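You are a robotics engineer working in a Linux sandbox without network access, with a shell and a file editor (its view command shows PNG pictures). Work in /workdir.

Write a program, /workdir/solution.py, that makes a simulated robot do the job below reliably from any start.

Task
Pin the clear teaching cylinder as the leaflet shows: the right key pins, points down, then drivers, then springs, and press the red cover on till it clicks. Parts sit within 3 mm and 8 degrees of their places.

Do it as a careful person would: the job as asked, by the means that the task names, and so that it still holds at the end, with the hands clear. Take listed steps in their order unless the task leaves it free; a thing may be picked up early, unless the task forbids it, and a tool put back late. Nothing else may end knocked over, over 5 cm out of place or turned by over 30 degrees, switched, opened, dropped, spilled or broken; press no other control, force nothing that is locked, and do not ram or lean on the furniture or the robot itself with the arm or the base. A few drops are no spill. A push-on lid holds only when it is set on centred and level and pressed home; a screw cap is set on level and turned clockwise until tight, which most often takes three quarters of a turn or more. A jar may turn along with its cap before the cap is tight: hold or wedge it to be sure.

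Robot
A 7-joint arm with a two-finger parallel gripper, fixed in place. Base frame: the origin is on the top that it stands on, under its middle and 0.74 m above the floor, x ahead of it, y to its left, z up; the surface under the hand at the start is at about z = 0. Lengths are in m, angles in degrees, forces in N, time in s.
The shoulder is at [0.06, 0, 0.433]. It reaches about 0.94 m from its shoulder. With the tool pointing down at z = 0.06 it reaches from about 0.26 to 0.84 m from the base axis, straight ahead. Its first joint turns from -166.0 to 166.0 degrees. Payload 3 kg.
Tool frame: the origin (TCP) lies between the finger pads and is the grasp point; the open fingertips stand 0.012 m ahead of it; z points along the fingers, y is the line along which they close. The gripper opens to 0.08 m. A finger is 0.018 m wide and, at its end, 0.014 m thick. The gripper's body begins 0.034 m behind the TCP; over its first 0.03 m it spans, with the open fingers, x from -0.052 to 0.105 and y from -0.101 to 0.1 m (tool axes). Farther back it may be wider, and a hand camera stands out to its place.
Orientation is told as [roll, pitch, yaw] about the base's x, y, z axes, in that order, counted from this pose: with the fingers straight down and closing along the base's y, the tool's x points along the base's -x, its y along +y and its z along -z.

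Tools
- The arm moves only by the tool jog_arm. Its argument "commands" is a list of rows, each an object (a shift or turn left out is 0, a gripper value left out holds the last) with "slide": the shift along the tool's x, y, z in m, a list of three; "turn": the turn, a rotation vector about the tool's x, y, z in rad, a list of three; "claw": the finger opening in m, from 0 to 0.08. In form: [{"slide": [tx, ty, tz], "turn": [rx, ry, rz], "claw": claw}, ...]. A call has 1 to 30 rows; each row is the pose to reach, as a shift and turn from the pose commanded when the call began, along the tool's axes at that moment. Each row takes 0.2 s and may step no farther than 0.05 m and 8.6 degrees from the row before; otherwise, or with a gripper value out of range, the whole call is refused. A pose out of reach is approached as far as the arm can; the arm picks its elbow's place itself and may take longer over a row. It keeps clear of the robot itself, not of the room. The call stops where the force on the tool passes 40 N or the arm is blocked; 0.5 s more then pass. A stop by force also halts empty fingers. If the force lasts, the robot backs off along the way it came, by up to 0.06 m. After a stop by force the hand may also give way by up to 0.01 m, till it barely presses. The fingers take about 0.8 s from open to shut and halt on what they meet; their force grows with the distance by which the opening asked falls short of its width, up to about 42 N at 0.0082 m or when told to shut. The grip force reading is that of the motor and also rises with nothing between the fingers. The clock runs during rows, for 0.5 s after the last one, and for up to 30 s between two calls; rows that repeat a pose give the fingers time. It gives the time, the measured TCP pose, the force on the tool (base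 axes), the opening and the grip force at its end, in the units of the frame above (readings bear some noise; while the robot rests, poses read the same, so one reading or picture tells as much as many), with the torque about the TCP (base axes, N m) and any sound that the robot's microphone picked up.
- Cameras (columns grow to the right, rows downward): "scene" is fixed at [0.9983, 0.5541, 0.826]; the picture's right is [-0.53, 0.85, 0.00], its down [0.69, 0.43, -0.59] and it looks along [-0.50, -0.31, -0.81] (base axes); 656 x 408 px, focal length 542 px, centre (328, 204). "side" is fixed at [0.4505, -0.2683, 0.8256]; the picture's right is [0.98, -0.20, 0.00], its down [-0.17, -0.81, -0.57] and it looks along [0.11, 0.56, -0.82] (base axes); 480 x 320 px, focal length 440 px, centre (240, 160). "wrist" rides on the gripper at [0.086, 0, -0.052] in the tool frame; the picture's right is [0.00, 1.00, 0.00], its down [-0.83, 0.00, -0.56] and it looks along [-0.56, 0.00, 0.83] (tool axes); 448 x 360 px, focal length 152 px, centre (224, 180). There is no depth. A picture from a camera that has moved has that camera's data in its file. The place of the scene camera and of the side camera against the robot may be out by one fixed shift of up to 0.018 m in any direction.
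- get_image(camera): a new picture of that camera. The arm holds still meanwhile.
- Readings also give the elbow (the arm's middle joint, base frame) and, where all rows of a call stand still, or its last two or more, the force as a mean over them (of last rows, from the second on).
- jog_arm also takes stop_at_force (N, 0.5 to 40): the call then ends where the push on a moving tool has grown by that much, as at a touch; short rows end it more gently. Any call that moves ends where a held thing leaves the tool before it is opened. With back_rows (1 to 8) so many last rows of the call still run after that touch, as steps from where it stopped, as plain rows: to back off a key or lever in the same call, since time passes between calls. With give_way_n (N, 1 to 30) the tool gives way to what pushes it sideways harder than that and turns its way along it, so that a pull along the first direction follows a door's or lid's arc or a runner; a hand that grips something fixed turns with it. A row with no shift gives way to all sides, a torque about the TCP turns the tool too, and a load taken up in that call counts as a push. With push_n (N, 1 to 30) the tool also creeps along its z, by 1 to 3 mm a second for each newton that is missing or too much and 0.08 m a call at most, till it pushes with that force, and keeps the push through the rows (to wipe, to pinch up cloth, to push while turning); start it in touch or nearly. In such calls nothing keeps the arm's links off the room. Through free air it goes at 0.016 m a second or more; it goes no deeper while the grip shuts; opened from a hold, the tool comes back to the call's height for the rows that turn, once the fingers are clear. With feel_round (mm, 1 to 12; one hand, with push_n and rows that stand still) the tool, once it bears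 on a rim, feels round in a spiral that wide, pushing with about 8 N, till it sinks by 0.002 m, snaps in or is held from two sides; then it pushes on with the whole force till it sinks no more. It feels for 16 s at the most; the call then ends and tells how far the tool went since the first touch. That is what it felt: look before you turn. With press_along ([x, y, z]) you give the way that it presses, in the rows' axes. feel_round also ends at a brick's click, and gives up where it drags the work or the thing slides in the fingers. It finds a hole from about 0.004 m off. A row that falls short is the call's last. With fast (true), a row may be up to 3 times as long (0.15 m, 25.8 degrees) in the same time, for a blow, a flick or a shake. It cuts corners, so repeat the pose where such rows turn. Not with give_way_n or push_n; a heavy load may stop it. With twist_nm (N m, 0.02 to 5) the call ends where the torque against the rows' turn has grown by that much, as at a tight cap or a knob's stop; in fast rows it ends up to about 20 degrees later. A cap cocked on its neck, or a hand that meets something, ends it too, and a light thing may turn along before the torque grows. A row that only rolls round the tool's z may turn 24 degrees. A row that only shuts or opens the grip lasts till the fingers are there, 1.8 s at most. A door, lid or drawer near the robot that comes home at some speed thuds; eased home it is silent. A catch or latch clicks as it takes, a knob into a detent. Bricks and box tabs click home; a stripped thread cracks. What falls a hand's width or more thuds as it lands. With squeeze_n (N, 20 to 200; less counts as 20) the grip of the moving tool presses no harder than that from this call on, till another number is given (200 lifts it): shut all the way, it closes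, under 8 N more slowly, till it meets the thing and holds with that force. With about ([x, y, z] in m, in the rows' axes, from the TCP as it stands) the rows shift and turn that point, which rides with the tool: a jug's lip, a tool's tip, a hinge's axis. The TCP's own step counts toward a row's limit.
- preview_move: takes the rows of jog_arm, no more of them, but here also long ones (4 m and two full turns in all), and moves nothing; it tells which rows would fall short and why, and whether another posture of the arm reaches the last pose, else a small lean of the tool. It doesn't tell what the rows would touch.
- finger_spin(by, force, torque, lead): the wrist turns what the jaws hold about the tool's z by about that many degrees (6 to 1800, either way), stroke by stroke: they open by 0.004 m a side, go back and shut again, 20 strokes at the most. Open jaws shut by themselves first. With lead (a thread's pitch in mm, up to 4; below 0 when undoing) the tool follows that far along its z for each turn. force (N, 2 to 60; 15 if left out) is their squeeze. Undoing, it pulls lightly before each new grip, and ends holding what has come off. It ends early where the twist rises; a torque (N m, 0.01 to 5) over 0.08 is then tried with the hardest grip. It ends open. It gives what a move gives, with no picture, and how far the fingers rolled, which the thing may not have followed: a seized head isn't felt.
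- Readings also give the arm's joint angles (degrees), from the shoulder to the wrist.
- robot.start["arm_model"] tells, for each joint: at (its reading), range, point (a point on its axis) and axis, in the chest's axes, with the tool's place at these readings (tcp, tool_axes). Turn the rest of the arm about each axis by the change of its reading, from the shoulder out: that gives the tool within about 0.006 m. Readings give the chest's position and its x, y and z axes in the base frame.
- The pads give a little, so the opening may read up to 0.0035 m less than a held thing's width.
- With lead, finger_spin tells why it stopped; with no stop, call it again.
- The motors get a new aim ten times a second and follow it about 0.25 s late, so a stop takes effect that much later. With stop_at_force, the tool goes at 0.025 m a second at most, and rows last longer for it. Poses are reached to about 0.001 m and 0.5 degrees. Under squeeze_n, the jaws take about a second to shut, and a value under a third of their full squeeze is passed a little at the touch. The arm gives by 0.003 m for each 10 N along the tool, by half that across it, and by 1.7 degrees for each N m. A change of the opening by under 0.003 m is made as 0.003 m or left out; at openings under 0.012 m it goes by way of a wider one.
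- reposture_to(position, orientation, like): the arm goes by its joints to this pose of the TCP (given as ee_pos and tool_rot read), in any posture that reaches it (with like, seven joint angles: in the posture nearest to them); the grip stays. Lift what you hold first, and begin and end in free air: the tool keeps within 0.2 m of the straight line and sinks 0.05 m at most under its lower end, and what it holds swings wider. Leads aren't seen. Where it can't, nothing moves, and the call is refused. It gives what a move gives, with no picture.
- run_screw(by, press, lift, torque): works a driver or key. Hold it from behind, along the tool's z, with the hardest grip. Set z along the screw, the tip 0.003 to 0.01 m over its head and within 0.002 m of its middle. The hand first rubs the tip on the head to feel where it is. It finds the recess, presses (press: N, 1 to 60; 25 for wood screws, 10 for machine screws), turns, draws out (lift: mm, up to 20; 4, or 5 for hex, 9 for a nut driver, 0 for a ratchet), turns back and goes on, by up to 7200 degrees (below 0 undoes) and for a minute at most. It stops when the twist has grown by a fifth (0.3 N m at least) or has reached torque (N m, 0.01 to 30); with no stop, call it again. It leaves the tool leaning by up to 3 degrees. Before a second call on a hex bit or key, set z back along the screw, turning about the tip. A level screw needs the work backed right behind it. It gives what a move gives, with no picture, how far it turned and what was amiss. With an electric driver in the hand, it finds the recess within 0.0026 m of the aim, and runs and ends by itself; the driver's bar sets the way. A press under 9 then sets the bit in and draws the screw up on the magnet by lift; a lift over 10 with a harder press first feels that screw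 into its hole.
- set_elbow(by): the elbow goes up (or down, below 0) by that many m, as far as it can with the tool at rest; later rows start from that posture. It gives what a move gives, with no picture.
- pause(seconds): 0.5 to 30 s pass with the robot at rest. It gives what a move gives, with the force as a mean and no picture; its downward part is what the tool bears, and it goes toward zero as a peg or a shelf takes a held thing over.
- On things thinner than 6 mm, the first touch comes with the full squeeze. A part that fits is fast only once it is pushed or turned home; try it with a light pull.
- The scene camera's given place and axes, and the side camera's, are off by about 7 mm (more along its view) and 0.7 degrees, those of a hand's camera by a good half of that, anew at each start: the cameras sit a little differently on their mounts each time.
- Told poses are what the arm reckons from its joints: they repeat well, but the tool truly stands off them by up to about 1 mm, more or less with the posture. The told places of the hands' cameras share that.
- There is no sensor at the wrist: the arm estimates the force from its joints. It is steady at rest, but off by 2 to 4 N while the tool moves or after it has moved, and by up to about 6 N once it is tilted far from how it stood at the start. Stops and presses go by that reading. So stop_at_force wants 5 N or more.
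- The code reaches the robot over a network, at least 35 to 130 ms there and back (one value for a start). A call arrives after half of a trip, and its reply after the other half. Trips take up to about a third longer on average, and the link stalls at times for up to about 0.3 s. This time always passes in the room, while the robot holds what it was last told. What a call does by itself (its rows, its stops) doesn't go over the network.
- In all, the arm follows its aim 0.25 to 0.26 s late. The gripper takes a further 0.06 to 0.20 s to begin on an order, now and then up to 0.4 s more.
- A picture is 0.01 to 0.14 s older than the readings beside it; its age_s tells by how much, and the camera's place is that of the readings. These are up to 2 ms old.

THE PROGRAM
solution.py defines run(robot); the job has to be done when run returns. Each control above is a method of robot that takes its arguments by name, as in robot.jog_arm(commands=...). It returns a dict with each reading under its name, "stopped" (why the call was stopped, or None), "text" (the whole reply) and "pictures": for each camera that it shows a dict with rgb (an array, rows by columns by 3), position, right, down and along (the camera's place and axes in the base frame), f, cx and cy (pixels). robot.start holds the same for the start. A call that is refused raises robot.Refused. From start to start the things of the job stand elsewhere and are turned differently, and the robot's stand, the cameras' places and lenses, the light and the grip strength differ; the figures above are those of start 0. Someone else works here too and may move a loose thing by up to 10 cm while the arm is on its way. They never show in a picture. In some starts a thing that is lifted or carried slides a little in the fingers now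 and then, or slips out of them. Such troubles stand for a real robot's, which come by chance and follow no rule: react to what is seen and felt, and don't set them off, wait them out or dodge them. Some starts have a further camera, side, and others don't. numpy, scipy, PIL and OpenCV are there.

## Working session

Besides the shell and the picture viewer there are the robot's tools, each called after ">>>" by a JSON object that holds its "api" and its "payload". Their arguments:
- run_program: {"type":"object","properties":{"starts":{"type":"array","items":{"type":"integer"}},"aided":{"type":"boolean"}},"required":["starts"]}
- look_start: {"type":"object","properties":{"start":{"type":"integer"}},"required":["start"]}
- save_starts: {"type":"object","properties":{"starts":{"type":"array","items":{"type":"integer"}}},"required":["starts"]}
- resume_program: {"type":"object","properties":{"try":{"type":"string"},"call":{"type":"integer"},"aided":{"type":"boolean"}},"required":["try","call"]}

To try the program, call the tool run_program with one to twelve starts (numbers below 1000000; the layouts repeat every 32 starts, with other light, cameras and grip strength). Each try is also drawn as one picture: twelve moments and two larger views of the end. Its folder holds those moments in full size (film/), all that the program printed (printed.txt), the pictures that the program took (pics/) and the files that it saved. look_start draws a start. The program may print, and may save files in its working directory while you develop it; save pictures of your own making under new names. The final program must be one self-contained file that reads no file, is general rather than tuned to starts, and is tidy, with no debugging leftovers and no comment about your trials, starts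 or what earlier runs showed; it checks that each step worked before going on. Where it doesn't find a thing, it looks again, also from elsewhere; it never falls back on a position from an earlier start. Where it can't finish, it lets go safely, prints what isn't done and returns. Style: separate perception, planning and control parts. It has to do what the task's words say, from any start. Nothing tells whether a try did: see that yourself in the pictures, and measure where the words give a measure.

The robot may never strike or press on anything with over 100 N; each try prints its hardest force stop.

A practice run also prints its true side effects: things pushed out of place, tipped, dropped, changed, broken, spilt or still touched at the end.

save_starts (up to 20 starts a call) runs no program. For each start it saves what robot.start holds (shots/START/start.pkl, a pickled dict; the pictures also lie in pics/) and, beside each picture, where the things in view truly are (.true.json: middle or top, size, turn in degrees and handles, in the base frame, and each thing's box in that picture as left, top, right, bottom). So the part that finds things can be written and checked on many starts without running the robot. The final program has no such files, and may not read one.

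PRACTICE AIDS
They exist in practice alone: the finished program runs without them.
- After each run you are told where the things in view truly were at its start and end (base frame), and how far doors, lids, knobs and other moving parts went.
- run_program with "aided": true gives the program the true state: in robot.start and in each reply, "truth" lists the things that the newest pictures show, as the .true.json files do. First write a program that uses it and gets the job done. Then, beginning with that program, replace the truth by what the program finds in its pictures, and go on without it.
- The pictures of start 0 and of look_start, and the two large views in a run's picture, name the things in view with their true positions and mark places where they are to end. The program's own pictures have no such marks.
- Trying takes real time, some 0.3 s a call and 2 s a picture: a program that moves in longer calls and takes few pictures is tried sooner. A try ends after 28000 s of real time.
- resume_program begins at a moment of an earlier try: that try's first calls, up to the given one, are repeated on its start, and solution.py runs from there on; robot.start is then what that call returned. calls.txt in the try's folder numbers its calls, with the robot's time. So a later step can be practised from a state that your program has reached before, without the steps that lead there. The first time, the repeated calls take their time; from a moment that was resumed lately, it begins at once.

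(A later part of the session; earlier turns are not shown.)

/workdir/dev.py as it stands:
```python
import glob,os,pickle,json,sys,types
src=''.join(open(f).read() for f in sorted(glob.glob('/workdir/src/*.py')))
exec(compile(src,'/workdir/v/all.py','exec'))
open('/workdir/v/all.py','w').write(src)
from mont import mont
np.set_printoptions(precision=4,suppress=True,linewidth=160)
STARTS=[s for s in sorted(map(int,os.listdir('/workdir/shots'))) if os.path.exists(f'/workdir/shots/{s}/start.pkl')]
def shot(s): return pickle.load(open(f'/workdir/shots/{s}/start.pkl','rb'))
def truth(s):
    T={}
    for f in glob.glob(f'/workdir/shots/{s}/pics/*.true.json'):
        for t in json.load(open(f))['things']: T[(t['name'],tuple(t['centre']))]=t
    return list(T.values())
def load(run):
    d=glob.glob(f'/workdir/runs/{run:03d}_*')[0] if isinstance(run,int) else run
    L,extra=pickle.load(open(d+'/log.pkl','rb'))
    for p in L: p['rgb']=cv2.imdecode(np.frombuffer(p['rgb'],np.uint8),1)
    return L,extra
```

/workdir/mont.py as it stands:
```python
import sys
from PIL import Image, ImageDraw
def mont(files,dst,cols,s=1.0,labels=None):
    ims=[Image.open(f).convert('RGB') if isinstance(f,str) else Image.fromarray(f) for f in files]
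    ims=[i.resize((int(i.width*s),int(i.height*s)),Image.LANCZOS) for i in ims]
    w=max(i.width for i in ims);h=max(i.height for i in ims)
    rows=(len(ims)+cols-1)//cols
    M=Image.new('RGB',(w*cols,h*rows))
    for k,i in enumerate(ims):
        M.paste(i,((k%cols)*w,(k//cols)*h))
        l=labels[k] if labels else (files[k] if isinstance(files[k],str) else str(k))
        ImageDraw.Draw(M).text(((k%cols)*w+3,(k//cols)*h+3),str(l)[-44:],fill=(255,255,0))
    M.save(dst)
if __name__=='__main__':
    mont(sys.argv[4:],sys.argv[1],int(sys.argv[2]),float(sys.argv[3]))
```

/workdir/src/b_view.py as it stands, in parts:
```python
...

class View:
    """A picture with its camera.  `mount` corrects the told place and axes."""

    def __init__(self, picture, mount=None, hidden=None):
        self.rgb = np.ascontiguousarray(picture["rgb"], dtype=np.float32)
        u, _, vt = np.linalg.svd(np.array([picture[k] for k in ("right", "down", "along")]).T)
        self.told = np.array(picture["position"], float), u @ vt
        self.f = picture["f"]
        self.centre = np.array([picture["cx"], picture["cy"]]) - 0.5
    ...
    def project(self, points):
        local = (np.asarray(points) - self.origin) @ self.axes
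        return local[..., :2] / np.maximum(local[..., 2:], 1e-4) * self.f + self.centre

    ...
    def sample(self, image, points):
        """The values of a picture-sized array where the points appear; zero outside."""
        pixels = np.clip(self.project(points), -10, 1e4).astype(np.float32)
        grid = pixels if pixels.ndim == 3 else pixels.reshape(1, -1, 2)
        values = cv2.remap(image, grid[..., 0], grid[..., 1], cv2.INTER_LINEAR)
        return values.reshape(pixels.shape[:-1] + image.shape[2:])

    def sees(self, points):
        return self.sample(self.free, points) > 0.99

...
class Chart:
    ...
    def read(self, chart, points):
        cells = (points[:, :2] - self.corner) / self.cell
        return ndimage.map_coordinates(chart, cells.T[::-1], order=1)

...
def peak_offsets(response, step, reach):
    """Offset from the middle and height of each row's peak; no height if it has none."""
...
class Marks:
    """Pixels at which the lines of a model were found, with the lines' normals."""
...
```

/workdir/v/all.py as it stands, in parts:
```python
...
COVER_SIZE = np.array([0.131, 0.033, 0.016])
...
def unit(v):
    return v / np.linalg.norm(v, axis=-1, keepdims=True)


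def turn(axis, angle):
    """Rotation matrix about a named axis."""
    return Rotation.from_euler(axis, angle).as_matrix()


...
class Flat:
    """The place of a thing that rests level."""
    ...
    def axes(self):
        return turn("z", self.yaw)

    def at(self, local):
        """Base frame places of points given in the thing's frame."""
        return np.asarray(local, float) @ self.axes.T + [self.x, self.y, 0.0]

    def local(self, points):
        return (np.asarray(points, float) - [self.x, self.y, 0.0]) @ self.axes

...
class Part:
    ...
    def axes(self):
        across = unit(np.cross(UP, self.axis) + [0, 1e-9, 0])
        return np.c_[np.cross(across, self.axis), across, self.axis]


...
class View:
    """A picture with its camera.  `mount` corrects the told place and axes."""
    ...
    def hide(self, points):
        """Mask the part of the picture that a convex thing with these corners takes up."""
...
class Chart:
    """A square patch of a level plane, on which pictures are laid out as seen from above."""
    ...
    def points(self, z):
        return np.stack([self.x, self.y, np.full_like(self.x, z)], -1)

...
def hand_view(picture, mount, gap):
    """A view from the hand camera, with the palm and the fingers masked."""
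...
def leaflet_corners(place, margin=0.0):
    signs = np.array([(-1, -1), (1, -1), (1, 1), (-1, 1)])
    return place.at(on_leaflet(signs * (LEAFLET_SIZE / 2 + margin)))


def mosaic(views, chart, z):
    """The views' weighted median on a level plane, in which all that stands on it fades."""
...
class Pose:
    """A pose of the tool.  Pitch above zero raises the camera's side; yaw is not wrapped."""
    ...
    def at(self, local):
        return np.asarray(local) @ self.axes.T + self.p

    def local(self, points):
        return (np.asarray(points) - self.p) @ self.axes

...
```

View /workdir/v/a.png

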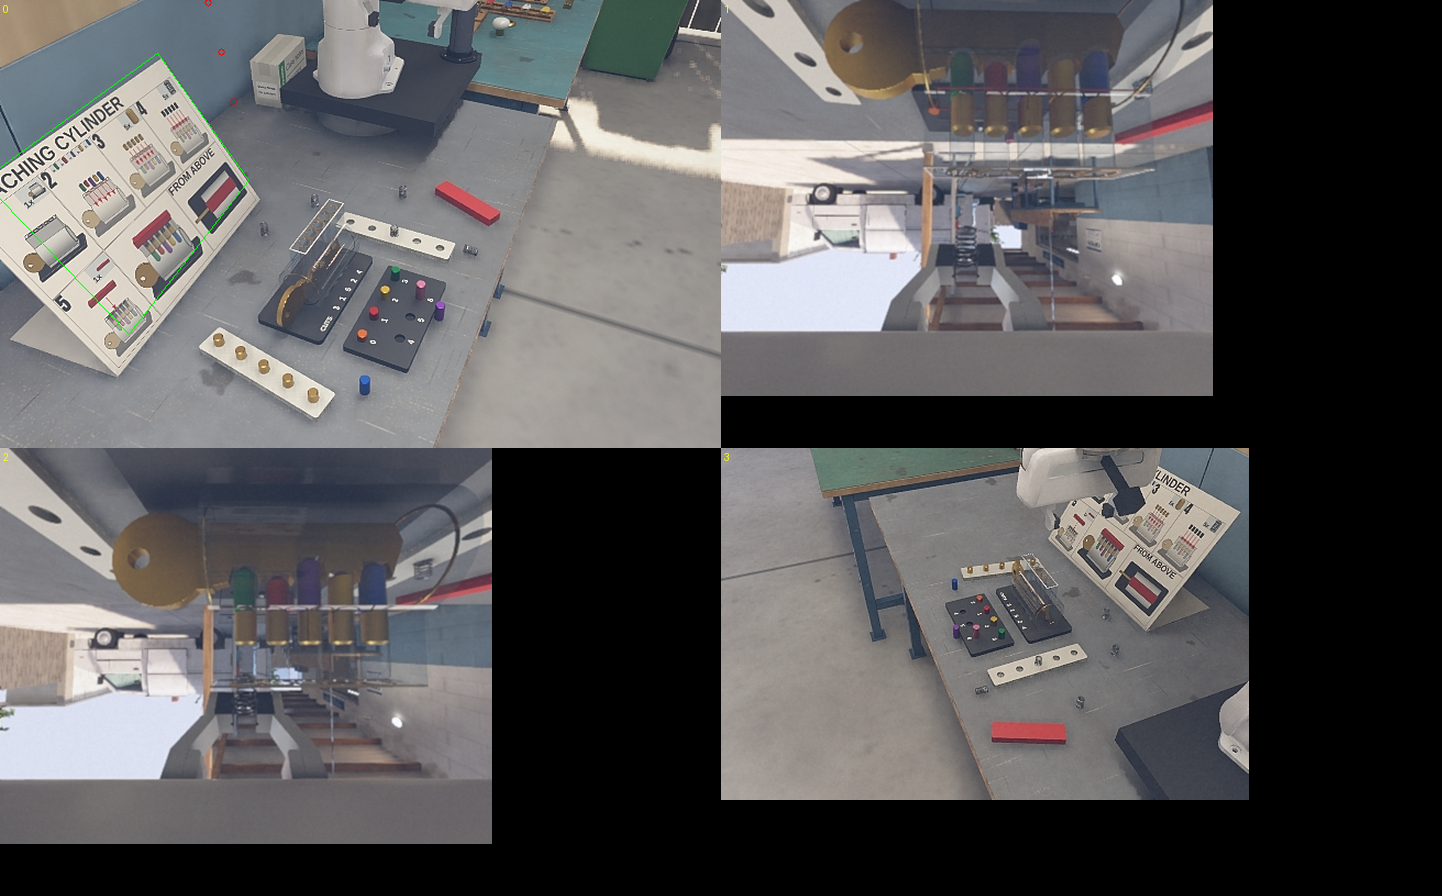

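```bash
cd /workdir && cat > t11.py <<'E'
from dev import *
C=pickle.load(open('v/cals.pkl','rb'));F=pickle.load(open('v/fix.pkl','rb'));ims=[];lab=[]
for s,(d,m,c) in C.items():
    L,_=load(d);V=[hand_view(p,m,.08) for p in L[:10]]+[View(p) for k,p in shot(s)['pictures'].items() if k!='wrist'];c=Flat(*c);lf=Flat(*F[s]['leaflet'])
    for v in V: v.hide(leaflet_corners(lf,.005))
    ch=Chart([0,0],.8,.004);P=ch.points(0);Q=c.at(P);ch.x,ch.y=Q[...,0],Q[...,1]
    im=mosaic(V,ch,0)[0].astype(np.uint8).copy()
    for vv in(.3,.4,.5): im[int((vv+.8)/.004),::4]=(255,255,0)
    px=lambda p:np.round((c.local(p)[...,:2]+.8)/.004).astype(np.int32)
    cv2.polylines(im,[px(leaflet_corners(lf))],True,(0,255,0));cv2.circle(im,tuple(px(np.array([.06,0,0]))),4,(255,0,0))
    ims.append(im[::-1][40:290]);lab.append('%d yaw %.1f'%(s,np.degrees(c.yaw)))
mont(ims,'v/a.png',4,1.15,lab)
E
python3 t11.py
```

```text
(no output)
```

View /workdir/v/a.png

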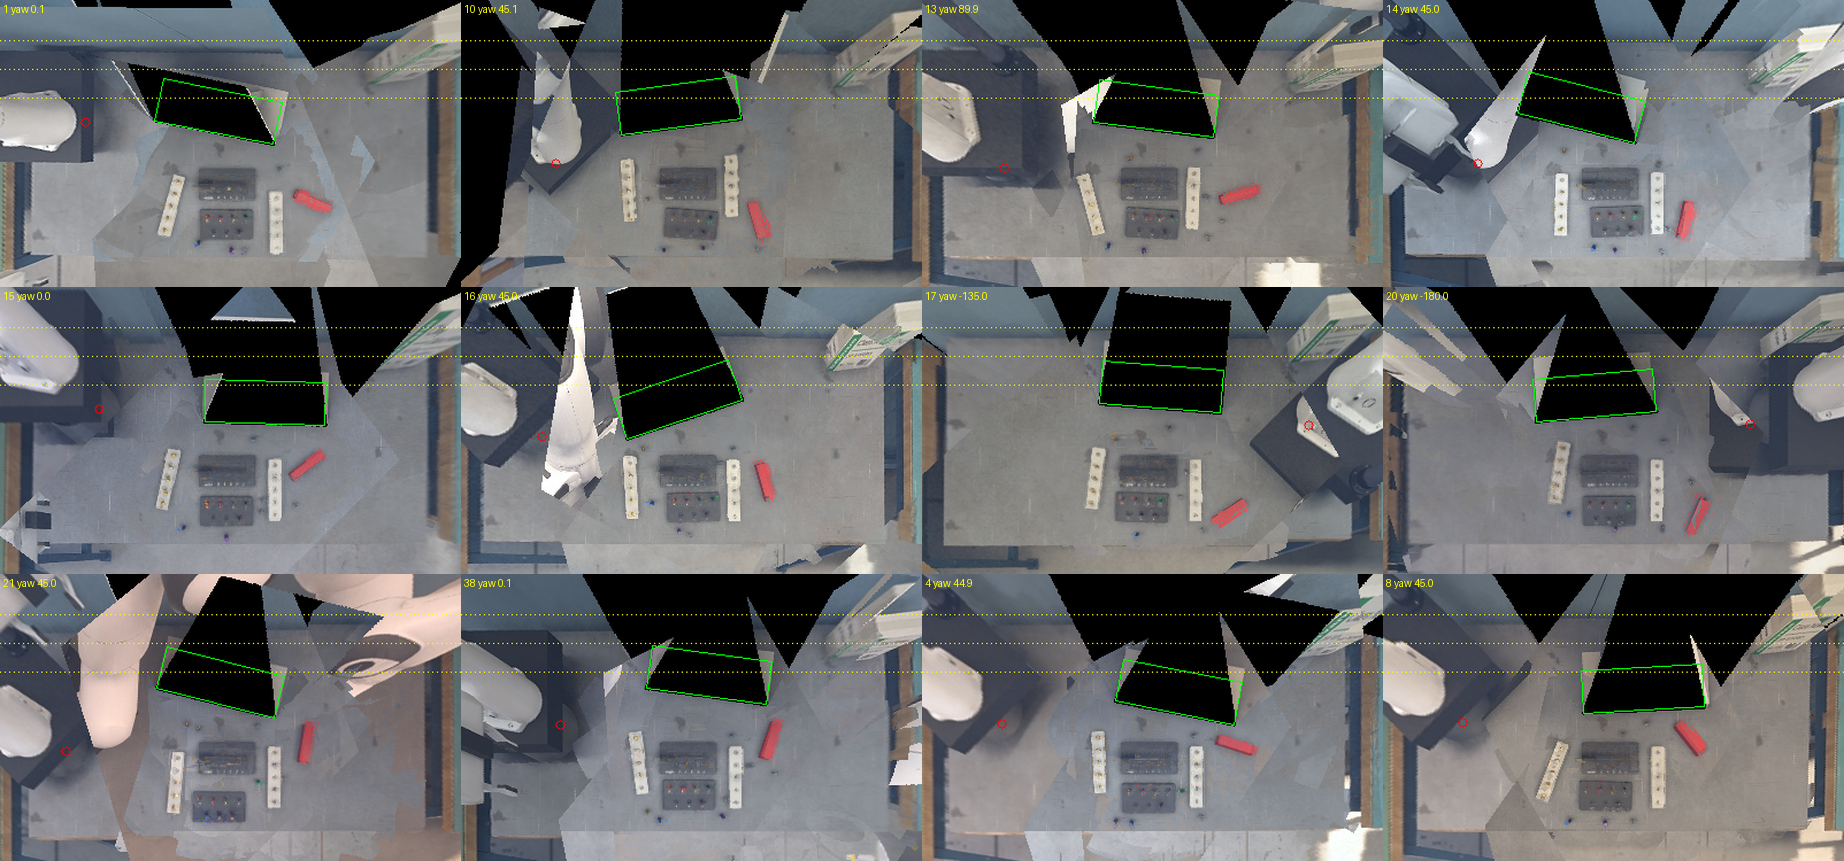

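```bash
cd /workdir && cat > src/e_cover.py <<'E'
@dataclass
class Solid:
    """The place of a thing that may lean: its middle and its axes."""
    centre: np.ndarray
    axes: np.ndarray

    def at(self, local):
        return np.asarray(local) @ self.axes.T + self.centre

    def changed(self, change):
        """Shifted along and turned about its own axes."""
        return Solid(self.at(change[:3]), self.axes @ Rotation.from_rotvec(change[3:6]).as_matrix())

    @property
    def flat(self):
        return Flat(*self.centre[:2], np.arctan2(self.axes[1, 0], self.axes[0, 0]))


COVER_CORNERS = np.array(list(itertools.product((-1, 1), repeat=3))) * COVER_SIZE / 2


def outline(view, solid, corners, spacing):
    """Points of a convex thing (its own frame) on its outline in a view, and the normals there."""
    pixels = view.project(solid.at(corners))
    hull = cv2.convexHull(pixels.astype(np.float32), returnPoints=False)[:, 0]
    sides = pixels[np.roll(hull, -1)] - pixels[hull]
    ends = np.r_[0, np.cumsum(np.linalg.norm(sides, axis=1))]
    along = np.interp(np.linspace(0, ends[-1], int(np.clip(ends[-1] / spacing, 24, 300)), endpoint=False),
                      ends, np.arange(len(ends)))
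    side, share = along.astype(int), (along % 1)[:, None]
    return (corners[hull[side]] * (1 - share) + corners[np.roll(hull, -1)[side]] * share,
            unit(sides[side, ::-1] * [1, -1] + 1e-12))


def mark_outline(view, image, solid, corners, reach):
    """Find where an image falls off across a thing's outline; also how many points were in sight."""
    step = 0.25
    local, normals = outline(view, solid, corners, 2.0)
    pixels = view.project(solid.at(local))
    lines = pixels[:, None] + np.arange(-reach - 2, reach + 2.1, step)[None, :, None] * normals[:, None]
    falls = -ndimage.gaussian_filter1d(read_pixels(image, lines), 0.7 / step, axis=1, order=1) / step
    offsets, strength = peak_offsets(falls, step, reach)
    seen = (read_pixels(view.free, lines) > 0.99).all(1)
    good = seen & (strength > 4.0)
    return Marks(local[good], (pixels + offsets[:, None] * normals)[good], normals[good]), seen.sum()


def fit_cover(views, guess, leeway):
    """The cover near a guess, which may be off by about `leeway` along and about its axes."""
    def misses(x):
        solid = guess.changed(x * leeway)
        return np.concatenate([m.misses(view, solid.at(m.local)) for view, (m, _) in zip(views, found)])

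    reds = [view.rgb[..., 0] - view.rgb[..., 1:].mean(2) for view in views]
    x = np.zeros(6)
    for reach, scale in ((12, 4.0), (6, 1.5), (3, 0.6), (2, 0.3)):
        found = [mark_outline(view, red, guess.changed(x * leeway), COVER_CORNERS, reach)
                 for view, red in zip(views, reds)]
        if sum(len(marks.local) for marks, _ in found) < 25:
            return None
        for _ in range(3):
            weights = 1 / np.hypot(1, misses(x) / scale)
            x = least_squares(lambda x: np.r_[weights * misses(x), x], x, diff_step=None).x
    agreed = (np.abs(misses(x)) < 0.8).sum() / sum(seen for _, seen in found)
    return guess.changed(x * leeway) if agreed > 0.7 else None


E
python3 - <<'E'
s=open('/workdir/src/b_view.py').read()
a=s.index('        pixels = np.clip(self.project(points)');b=s.index('    def sees')
s=s[:a]+'        return read_pixels(image, self.project(points))\n\n'+s[b:]
s=s.replace('''class View:''','''def read_pixels(image, pixels):
    """An image's values at fractional pixels; zero outside it."""
    pixels = np.clip(pixels, -10, 1e4).astype(np.float32)
    grid = pixels if pixels.ndim == 3 else pixels.reshape(1, -1, 2)
    values = cv2.remap(image, grid[..., 0], grid[..., 1], cv2.INTER_LINEAR)
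    return values.reshape(pixels.shape[:-1] + image.shape[2:])


class View:''',1)
open('/workdir/src/b_view.py','w').write(s)
E
cat > t12.py <<'E'
from dev import *
import dev
def tpose(p): r,pi,y=np.radians(p['tool_rot']);return Pose(np.array(p['ee_pos']),y,pi,r)
if __name__=='__main__':
  ims=[];lab=[]
  for s in(0,16,20):
    L,E=load(f'runs/011_start{s}');c=Flat(*E['cyl'])
    for p in L:
        if p['cam']=='wrist' and (p['tag'].startswith('cover') or p['tag']=='end'):
            t=[t for t in p['truth'] if 'cover' in t['name']][0];v=hand_view(p,E['mount'],p['finger_gap'])
            g=Solid(np.array(t['centre']),turn('z',np.radians(t['yaw'])))
            for lee in([.01,.01,.01,.05,.1,.1],):
                f=fit_cover([v],g,np.array(lee))
                if f is None: print(s,p['tag'],None);continue
                m,n=mark_outline(v,v.rgb[...,0]-v.rgb[...,1:].mean(2),f,COVER_CORNERS,2);r=m.misses(v,f.at(m.local))
                print(s,p['tag'],((f.centre-g.centre)@g.axes*1e3).round(1),np.degrees(Rotation.from_matrix(g.axes.T@f.axes).as_rotvec()).round(1),t['tilt'],'n',len(r),n,'res %.2f mean %.2f'%(np.median(abs(r)),np.median(r)),'tool',(tpose(p).local(f.centre)*1e3).round(1),'cyl',(c.local(f.centre)*1e3).round(1))
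E
python3 t12.py
```

```text
0 cover above [ 2.  -0.1 -0.8] [ 0.3  2.1 -0.3] 0 n 136 136 res 0.10 mean -0.03 tool [ 20.8  -1.4 130.9] cyl [254.8  -3.1   7.2]
0 cover pre [ 5.5 -0.1 -1. ] [ 0.4  1.7 -0.3] 0 n 163 170 res 0.18 mean -0.04 tool [ 1.6  0.4 50.5] cyl [256.    0.3   7. ]
0 cover grip [ 0.9 -0.5 -0.3] [0.4 0.1 0.1] 0 n 130 141 res 0.08 mean -0.01 tool [-0.  -0.8 10.2] cyl [255.5  -4.9   7.7]
0 cover lift [ 0.7 -1.  -0. ] [-0.1  0.   0.1] 0 n 133 142 res 0.09 mean -0.00 tool [-0.2 -0.8 10.3] cyl [254.5  -5.3 170. ]
0 cover hover [0.7 0.2 0. ] [ 0.3 -0.3 -0.5] 0 n 133 143 res 0.10 mean 0.03 tool [-0.8  0.1 10.3] cyl [  1.5   0.8 148. ]
0 cover down [1.6 0.5 0.2] [-0.3  3.3 -0.5] 3 n 121 139 res 0.10 mean -0.00 tool [-0.7  0.2 10.3] cyl [  1.8   0.4 132.2]
0 cover set [0.5 1.  0.2] [-0.1  3.4 -0.4] 3 n 167 167 res 0.06 mean -0.00 tool [ 9.   1.5 66.7] cyl [  1.4   0.2 132.2]
0 end [ 1.3  0.3 -0.8] [-0.2  4.1 -0.3] 4 n 147 147 res 0.08 mean -0.01 tool [ 5.5  1.6 68.5] cyl [  5.7   0.1 131.2]
16 cover above [1.2 0.4 1.2] [-0.2  0.3 -0. ] 0 n 112 112 res 0.06 mean -0.00 tool [-42.2   0.1 123.3] cyl [252.4 -36.4   9.2]
16 cover pre [1.2 0.4 0.4] [-0.1  0.2 -0.1] 0 n 171 171 res 0.06 mean -0.01 tool [-15.3  -0.2  47.1] cyl [252.4 -36.5   8.4]
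16 cover grip [0.6 0.5 0.1] [ 0.   0.1 -0.2] 0 n 111 111 res 0.06 mean 0.00 tool [-2.   0.1 10.6] cyl [253.2 -36.3   8.1]
16 cover lift [ 1.   0.8 -0.5] [ 0.   0.7 -0.1] 0 n 111 111 res 0.07 mean -0.02 tool [-2.2 -0.1 10.8] cyl [252.8 -36.1 169.5]
16 cover hover [ 0.3 -1.3  0.1] [ 0.1 -0.   0.2] 0 n 112 112 res 0.09 mean 0.02 tool [-0.9 -1.3 10.3] cyl [ -1.2   0.5 148.1]
16 cover down [ 0.5 -1.4  0.1] [ 0.   0.4 -0.2] 0 n 111 111 res 0.07 mean 0.00 tool [-1.3 -1.1 10.7] cyl [ -1.4   0.7 133.1]
16 cover set [ 0.2 -1.6  1.1] [0.  0.4 0.1] 0 n 150 150 res 0.05 mean -0.01 tool [-21.1  -0.7  67.4] cyl [ -0.4   0.2 130.1]
16 end [ 0.4 -1.9  1.4] [ 0. -0. -0.] 0 n 95 95 res 0.06 mean -0.00 tool [-21.1   0.1  66.9] cyl [ -0.6   0.4 130.4]
20 cover above [-1.5  1.6  1.1] [ 0.  -2.3 -0.2] 0 n 121 121 res 0.10 mean -0.04 tool [ -2.3  -1.5 129.9] cyl [ 291.2 -155.8    9.1]
20 cover pre [-3.8  1.7 -0.2] [-0.  -1.6 -0.2] 0 n 166 166 res 0.14 mean -0.05 tool [-4.  -2.3 48. ] cyl [ 290.3 -157.9    7.8]
20 cover grip [-0.7  1.6  0. ] [ 0.7 -0.4 -0.1] 0 n 107 120 res 0.09 mean 0.00 tool [-0.  -1.2  8.5] cyl [ 291.6 -155.     8. ]
20 cover lift [-1.   1.4 -1.4] [ 0.1 -0.8 -0.1] 0 n 121 121 res 0.10 mean -0.01 tool [-0.5 -1.2  9.5] cyl [ 292.6 -155.4  170.6]
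20 cover hover [-1.5  0.6 -0.6] [ 0.1 -0.3 -0.3] 0 n 119 120 res 0.09 mean 0.01 tool [-1.3 -0.2  8.9] cyl [ -2.    1.9 147.4]
20 cover down [-1.8  0.7 -0.3] [ 0.1 -0.2 -0.2] 0 n 119 121 res 0.08 mean 0.01 tool [-1.2 -0.4  8.8] cyl [ -1.4   2.  135.7]
20 cover set [-0.3 -0.4  4.6] [-3.2 -5.6 -0.2] 21 n 143 159 res 0.57 mean 0.47 tool [-0.6 -4.5 60.2] cyl [ -0.8   5.9 139.6]
20 end None
```

```bash
cd /workdir && cat > t13.py <<'E'
from t12 import *
for s in(0,16,20):
    L,E=load(f'runs/011_start{s}')
    for p in L[:6]+L[-16:]:
        if p['cam']=='wrist':
            T=tpose(p);v=View(p)
            print(s,p['tag'],(T.local(p['position'])*1e3).round(2),np.degrees(Rotation.from_matrix(T.axes.T@v.axes).as_euler('xyz')).round(2),p['age_s'],p['tool_rot'])
E
python3 t13.py | head -34
```

```text
0 over [ 85.47   0.14 -52.55] [-34.15  -0.1   90.07] 0.036 [0.0, 0.3, 42.0]
0 cal [ 86.37   0.8  -52.75] [-34.3   -0.06  89.93] 0.017 [0.3, -0.1, -48.5]
0 cal [ 85.36   0.4  -52.25] [-34.11  -0.08  90.06] 0.027 [-0.1, 0.1, 42.1]
0 cal [ 86.2   -1.09 -52.5 ] [-34.13   0.06  89.95] 0.046 [-0.1, 0.0, 131.8]
0 cal [ 87.36  -0.36 -52.6 ] [-34.29   0.09  90.05] 0.022 [-0.2, 0.0, -137.9]
0 cal [ 85.06   0.02 -52.4 ] [-34.08  -0.11  89.93] 0.041 [0.2, 0.0, 41.7]
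0 cover above [ 86.27  -1.02 -52.62] [-34.13  -0.03  90.01] 0.018 [0.4, -10.2, 116.1]
0 cover pre [ 85.74  -1.02 -52.68] [-34.07   0.13  90.  ] 0.031 [-0.1, -10.3, 115.7]
0 cover grip [ 85.98  -0.82 -52.4 ] [-34.12   0.04  89.99] 0.022 [-0.1, -9.8, 116.2]
0 cover lift [ 85.67  -0.86 -52.34] [-34.1    0.06  90.03] 0.047 [-0.1, -9.8, 116.2]
0 cover hover [ 85.18   0.1  -52.39] [-34.13  -0.04  89.97] 0.03 [0.3, -10.0, 44.5]
0 cover down [ 85.13   0.17 -52.28] [-34.17  -0.04  89.96] 0.043 [0.3, -10.0, 44.5]
0 cover set [ 85.18   0.1  -52.39] [-34.17  -0.    89.96] 0.017 [0.3, -10.0, 44.5]
0 end [ 85.29   0.24 -52.08] [-34.12  -0.09  90.03] 0.045 [-0.2, -9.8, 45.0]
16 over [ 86.73   1.   -52.8 ] [-34.13   0.02  89.94] 0.025 [0.0, -0.2, 32.3]
16 cal [ 87.66  -0.32 -52.35] [-34.23  -0.1   89.92] 0.022 [-0.2, 0.1, -57.4]
16 cal [ 86.75   1.26 -52.61] [-34.11   0.03  89.95] 0.054 [-0.3, 0.0, 32.1]
16 cal [ 85.28   0.23 -52.65] [-34.17   0.1   89.94] 0.042 [0.0, -0.3, 122.6]
16 cal [ 85.67  -1.06 -52.5 ] [-34.34  -0.02  89.91] 0.031 [0.2, 0.0, -147.4]
16 cal [ 86.76   1.36 -52.45] [-34.17   0.02  89.98] 0.035 [0.0, -0.1, 32.1]
16 cover above [ 85.36  -0.33 -53.2 ] [-34.25   0.06  89.96] 0.021 [0.2, 20.2, 151.3]
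16 cover pre [ 85.4   -0.33 -52.79] [-34.29   0.06  89.97] 0.05 [0.0, 19.8, 151.2]
16 cover grip [ 85.39  -0.07 -52.8 ] [-34.27   0.1   89.96] 0.054 [0.0, 19.8, 150.7]
16 cover lift [ 85.28  -0.33 -52.8 ] [-34.31   0.04  89.9 ] 0.038 [0.2, 20.2, 150.8]
16 cover hover [ 86.38  -1.13 -52.5 ] [-34.33  -0.05  89.97] 0.037 [0.1, 20.2, -134.7]
16 cover down [ 86.04  -1.12 -52.42] [-34.29  -0.05  89.93] 0.047 [0.1, 20.2, -135.2]
16 cover set [ 86.37  -1.34 -52.66] [-34.27  -0.11  89.95] 0.05 [-0.1, 19.7, -135.3]
16 end [ 86.47  -1.52 -52.51] [-34.3   -0.05  90.  ] 0.037 [-0.1, 19.8, -135.2]
20 over [ 85.32  -0.66 -53.  ] [-34.23   0.01  89.92] 0.019 [-0.1, 0.0, 17.5]
20 cal [ 85.14   1.22 -52.75] [-34.18  -0.03  89.95] 0.028 [-0.2, -0.1, -72.0]
20 cal [ 85.25  -0.91 -52.25] [-34.2    0.05  90.  ] 0.044 [0.1, -0.1, 17.7]
20 cal [ 86.96  -1.12 -52.7 ] [-34.18   0.07  89.96] 0.027 [0.0, 0.0, 107.7]
20 cal [ 87.56   0.85 -52.35] [-34.22   0.05  89.97] 0.03 [-0.1, 0.1, -162.5]
20 cal [ 85.51  -0.86 -52.5 ] [-34.21  -0.04  89.99] 0.017 [0.1, -0.2, 17.8]
```

```bash
cd /workdir && ls && wc -l src/*.py *.py && cat src/a_head.py src/b_view.py
```

```text
__pycache__
body.py
body_a1.py
body_a2.py
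build.sh
dev.py
devlog.py
geo.py
kin.py
lib0.py
mont.py
pics
runs
sh.py
shots
solution.py
src
start0
t1.py
t10.py
t11.py
t12.py
t13.py
t2.py
t3.py
t4.py
t5.py
t6.py
t7.py
t8.py
t9.py
t_cal.py
t_cal2.py
tab.py
tw.py
up.py
v
   128 src/a_head.py
   189 src/b_view.py
   109 src/c_cyl.py
   105 src/d_fix.py
    67 src/e_cover.py
   160 src/m_plan.py
   155 src/n_plan.py
    49 src/p_arm.py
   105 body.py
    90 body_a1.py
   105 body_a2.py
    18 dev.py
    30 devlog.py
    21 geo.py
    25 kin.py
    33 lib0.py
    15 mont.py
     6 sh.py
  1018 solution.py
     5 t1.py
    12 t10.py
    12 t11.py
    16 t12.py
     7 t13.py
    15 t2.py
    10 t3.py
    19 t4.py
    21 t5.py
    20 t6.py
    19 t7.py
    18 t8.py
    16 t9.py
    11 t_cal.py
    30 t_cal2.py
    15 tab.py
    75 tw.py
     9 up.py
  2758 total
"""Pin a clear teaching cylinder: key pins, drivers, springs, then the cover.

The file has four parts: the shapes of the things, perception, planning and
control.  Lengths are in metres, angles in radians unless a name says otherwise.
"""
import itertools
from dataclasses import dataclass, field, replace

import cv2
import numpy as np
from scipy import ndimage
from scipy.optimize import least_squares, minimize
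from scipy.spatial.transform import Rotation

# =============================================================================
# Shapes of the things
# =============================================================================

# The cylinder's frame: x runs from the key's bow along the row of chambers.
TOP_Z = 0.128                        # the face with the chambers' mouths
SHEAR_Z = 0.081                      # where the right key pins end
PITCH = 0.021
OUTLINE = np.array([0.1225, 0.025])  # the white line round that face
RING_RADIUS = 0.0093                 # the brass ring round each mouth
PLATE_SIZE, PLATE_X = np.array([0.194, 0.109]), -0.012
BOW_CENTRE, BOW_RADIUS = np.array([-0.099, 0.0, 0.049]), 0.033
BARREL_CENTRE, BARREL_LENGTH, BARREL_RADIUS = np.array([0.0, 0.0, 0.050]), 0.134, 0.039
BOARD_Z = 0.010                      # height of the plate, the tray and the strips

TRAY_SIZE = np.array([0.180, 0.102])
STRIP_SIZE = np.array([0.211, 0.044])
SOCKET_Z = 0.004                     # floor of the sockets in the tray and the strips
COVER_SIZE = np.array([0.131, 0.033, 0.016])
LEAFLET_SIZE, LEAFLET_LEAN = np.array([0.420, 0.297]), np.radians(30)

RADIUS = 0.007                       # of all pins and springs
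LENGTH = {"orange": 0.019, "red": 0.022, "yellow": 0.025, "green": 0.028, "blue": 0.031,
          "purple": 0.034, "pink": 0.037, "driver": 0.022, "spring": 0.024}
KEY_PINS = ("green", "red", "purple", "yellow", "blue")  # the leaflet's order, from the bow

UP = np.array([0.0, 0.0, 1.0])


def unit(v):
    return v / np.linalg.norm(v, axis=-1, keepdims=True)


def turn(axis, angle):
    """Rotation matrix about a named axis."""
    return Rotation.from_euler(axis, angle).as_matrix()


def heading(yaw):
    return np.array([np.cos(yaw), np.sin(yaw), 0.0])


def wrap(angle, period=2 * np.pi):
    return (angle + period / 2) % period - period / 2


@dataclass
class Flat:
    """The place of a thing that rests level."""
    x: float
    y: float
    yaw: float

    @property
    def axes(self):
        return turn("z", self.yaw)

    def at(self, local):
        """Base frame places of points given in the thing's frame."""
        return np.asarray(local, float) @ self.axes.T + [self.x, self.y, 0.0]

    def local(self, points):
        return (np.asarray(points, float) - [self.x, self.y, 0.0]) @ self.axes

    def reversed(self):
        return Flat(self.x, self.y, wrap(self.yaw + np.pi))


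@dataclass(eq=False)
class Part:
    """A pin or a spring.  Its axis runs from the end that goes in first to the other."""
    kind: str
    centre: np.ndarray
    axis: np.ndarray = field(default_factory=UP.copy)

    @property
    def length(self):
        return LENGTH[self.kind]

    @property
    def stands(self):
        return self.axis[2] > 0.9

    @property
    def foot(self):
        return self.centre - self.axis * self.length / 2

    @property
    def head(self):
        return self.centre + self.axis * self.length / 2

    @property
    def axes(self):
        across = unit(np.cross(UP, self.axis) + [0, 1e-9, 0])
        return np.c_[np.cross(across, self.axis), across, self.axis]


@dataclass
class Bench:
    """What is known of the things on the table."""
    cylinder: Flat
    leaflet: Flat = None
    trays: list = field(default_factory=list)
    strips: list = field(default_factory=list)
    cover: Flat = None
    parts: list = field(default_factory=list)

    @property
    def boards(self):
        """(place, size) of the cylinder's plate, the tray and the strips."""
        plate = Flat(*self.cylinder.at([PLATE_X, 0, 0])[:2], self.cylinder.yaw)
        return [(plate, PLATE_SIZE), *((t, TRAY_SIZE) for t in self.trays), *((s, STRIP_SIZE) for s in self.strips)]


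# =============================================================================
# Perception
# =============================================================================

def read_pixels(image, pixels):
    """An image's values at fractional pixels; zero outside it."""
    pixels = np.clip(pixels, -10, 1e4).astype(np.float32)
    grid = pixels if pixels.ndim == 3 else pixels.reshape(1, -1, 2)
    values = cv2.remap(image, grid[..., 0], grid[..., 1], cv2.INTER_LINEAR)
    return values.reshape(pixels.shape[:-1] + image.shape[2:])


class View:
    """A picture with its camera.  `mount` corrects the told place and axes."""

    def __init__(self, picture, mount=None, hidden=None):
        self.rgb = np.ascontiguousarray(picture["rgb"], dtype=np.float32)
        u, _, vt = np.linalg.svd(np.array([picture[k] for k in ("right", "down", "along")]).T)
        self.told = np.array(picture["position"], float), u @ vt
        self.f = picture["f"]
        self.centre = np.array([picture["cx"], picture["cy"]]) - 0.5
        self.free = np.ones(self.rgb.shape[:2], np.float32)
        if hidden is not None:
            self.free[hidden] = 0.0
        self.set_mount(np.zeros(6) if mount is None else mount)

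    def set_mount(self, mount):
        origin, axes = self.told
        self.origin = origin + axes @ mount[:3]
        self.axes = axes @ Rotation.from_rotvec(mount[3:]).as_matrix()

    def project(self, points):
        local = (np.asarray(points) - self.origin) @ self.axes
        return local[..., :2] / np.maximum(local[..., 2:], 1e-4) * self.f + self.centre

    def rays(self, pixels):
        xy = (np.asarray(pixels, float) - self.centre) / self.f
        return np.concatenate([xy, np.ones_like(xy[..., :1])], -1) @ self.axes.T

    def on_level(self, pixels, z):
        rays = self.rays(pixels)
        return self.origin + rays * (z - self.origin[2]) / np.minimum(rays[..., 2:], -1e-3)

    def scale(self, point):
        """Pixels for each metre at a point."""
        return self.f / max((point - self.origin) @ self.axes[:, 2], 1e-3)

    def sample(self, image, points):
        """The values of a picture-sized array where the points appear; zero outside."""
        return read_pixels(image, self.project(points))

    def sees(self, points):
        return self.sample(self.free, points) > 0.99

    def hide(self, points):
        """Mask the part of the picture that a convex thing with these corners takes up."""
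        depths = (points - self.origin) @ self.axes[:, 2] - 0.01
        cuts = [a + (b - a) * da / (da - db)
                for (a, da), (b, db) in itertools.combinations(zip(points, depths), 2) if da * db < 0]
        corners = np.array(list(points[depths > 0]) + cuts)
        if len(corners) > 2:
            cv2.fillConvexPoly(self.free, cv2.convexHull(np.round(self.project(corners)).astype(np.int32)), 0.0)

    @property
    def white(self):
        return self.rgb.min(2)

    @property
    def grey(self):
        return self.rgb.mean(2)

    @property
    def brass(self):
        return self.rgb @ np.array([0.7, 0.3, -1.0], np.float32)


def blur(image, sigma):
    return cv2.GaussianBlur(image, (0, 0), sigma)


class Chart:
    """A square patch of a level plane, on which pictures are laid out as seen from above."""

    def __init__(self, centre, half, cell):
        self.cell = cell
        self.corner = np.asarray(centre[:2]) - half
        steps = np.arange(int(2 * half / cell) + 1) * cell
        self.x, self.y = np.meshgrid(self.corner[0] + steps, self.corner[1] + steps)

    def points(self, z):
        return np.stack([self.x, self.y, np.full_like(self.x, z)], -1)

    def lay_out(self, view, image, z):
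        return view.sample(image, self.points(z))

    def read(self, chart, points):
        cells = (points[:, :2] - self.corner) / self.cell
        return ndimage.map_coordinates(chart, cells.T[::-1], order=1)

    def mean_over(self, chart, local, yaw):
        """At each cell, the chart's mean over a pattern of points turned by yaw."""
        cells = np.round((local @ turn("z", yaw).T)[:, :2] / self.cell).astype(int)
        reach = np.abs(cells).max()
        kernel = np.zeros((2 * reach + 1, 2 * reach + 1), np.float32)
        np.add.at(kernel, (cells[:, 1] + reach, cells[:, 0] + reach), 1.0 / len(cells))
        return cv2.filter2D(chart, -1, kernel, borderType=cv2.BORDER_CONSTANT)

    def best_places(self, score_at, yaws, count, apart):
        """The best (score, place) pairs, no two of them nearer than `apart`."""
        best = np.full(self.x.shape, -np.inf, np.float32)
        best_yaw = np.zeros_like(best)
        for yaw in yaws:
            score = score_at(yaw)
            best_yaw[score > best] = yaw
            best = np.maximum(best, score)
        places = []
        for _ in range(count):
            i = np.unravel_index(best.argmax(), best.shape)
            places.append((float(best[i]), Flat(self.x[i], self.y[i], float(best_yaw[i]))))
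            best[np.hypot(self.x - self.x[i], self.y - self.y[i]) < apart] = -np.inf
        return places


def rectangle_rim(size, spacing, corner=0.002):
    """Points along a rectangle's sides, and the outward normals there."""
    points, normals = [], []
    for axis, sign in itertools.product((0, 1), (-1, 1)):
        reach = size[1 - axis] / 2 - corner
        for along in np.linspace(-reach, reach, max(3, int(2 * reach / spacing))):
            point, normal = np.zeros(3), np.zeros(3)
            point[axis], point[1 - axis], normal[axis] = sign * size[axis] / 2, along, sign
            points.append(point)
            normals.append(normal)
    return np.array(points), np.array(normals)


def ridge_offsets(profiles, step, width, reach):
    """Offset and strength of the brightest line that crosses each profile."""
    sigma = width / step
    return peak_offsets(-ndimage.gaussian_filter1d(profiles, sigma, axis=1, order=2) * sigma ** 2,
                        step, reach)


def peak_offsets(response, step, reach):
    """Offset from the middle and height of each row's peak; no height if it has none."""
    middle, span = response.shape[1] // 2, int(round(reach / step))
    index = response[:, middle - span:middle + span + 1].argmax(1) + middle - span
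    before, peak, after = (response[np.arange(len(index)), index + k] for k in (-1, 0, 1))
    fine = np.clip(0.5 * (before - after) / np.minimum(before - 2 * peak + after, -1e-6), -1, 1)
    return (index - middle + fine) * step, np.where((peak >= before) & (peak >= after), peak, 0.0)


@dataclass
class Marks:
    """Pixels at which the lines of a model were found, with the lines' normals."""
    local: np.ndarray
    pixels: np.ndarray
    normals: np.ndarray

    @staticmethod
    def found(view, local, points, normals, tangents, offsets, good):
        along = view.project(points + 1e-4 * tangents) - view.project(points)
        across = unit(np.stack([along[:, 1], -along[:, 0]], 1) + 1e-12)
        pixels = view.project(points + offsets[:, None] * normals)
        return Marks(local[good], pixels[good], across[good])

    def misses(self, view, points):
        return ((view.project(points) - self.pixels) * self.normals).sum(1)


def robust_fit(residuals, start, scale=0.3):
    return least_squares(residuals, start, loss="cauchy", f_scale=scale, x_scale=1e-3, max_nfev=60).x


def hand_view(picture, mount, gap):
    """A view from the hand camera, with the palm and the fingers masked."""
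    sine, cosine = 0.5625, 0.8268
    bare = View(dict(picture, position=CAMERA_PLACE, right=(0, 1, 0), down=(-cosine, 0, -sine),
                     along=(-sine, 0, cosine)), mount)
    hidden = np.zeros(bare.free.shape, np.uint8)
    hidden[int(bare.project([0.022, 0.0, -0.032])[1]):] = 1
    for side in (-1, 1):
        for part in (FINGER[:, 2] > -0.0091, FINGER[:, 2] < -0.0089):
            corners = bare.project((FINGER[part] + [0, gap / 2, 0]) * [1, side, 1])
            cv2.fillConvexPoly(hidden, cv2.convexHull(np.round(corners).astype(np.int32)), 1)
    margin = 5 if mount.any() else 15
    return View(picture, mount, cv2.dilate(hidden, np.ones((margin, margin), np.uint8)) > 0)
```

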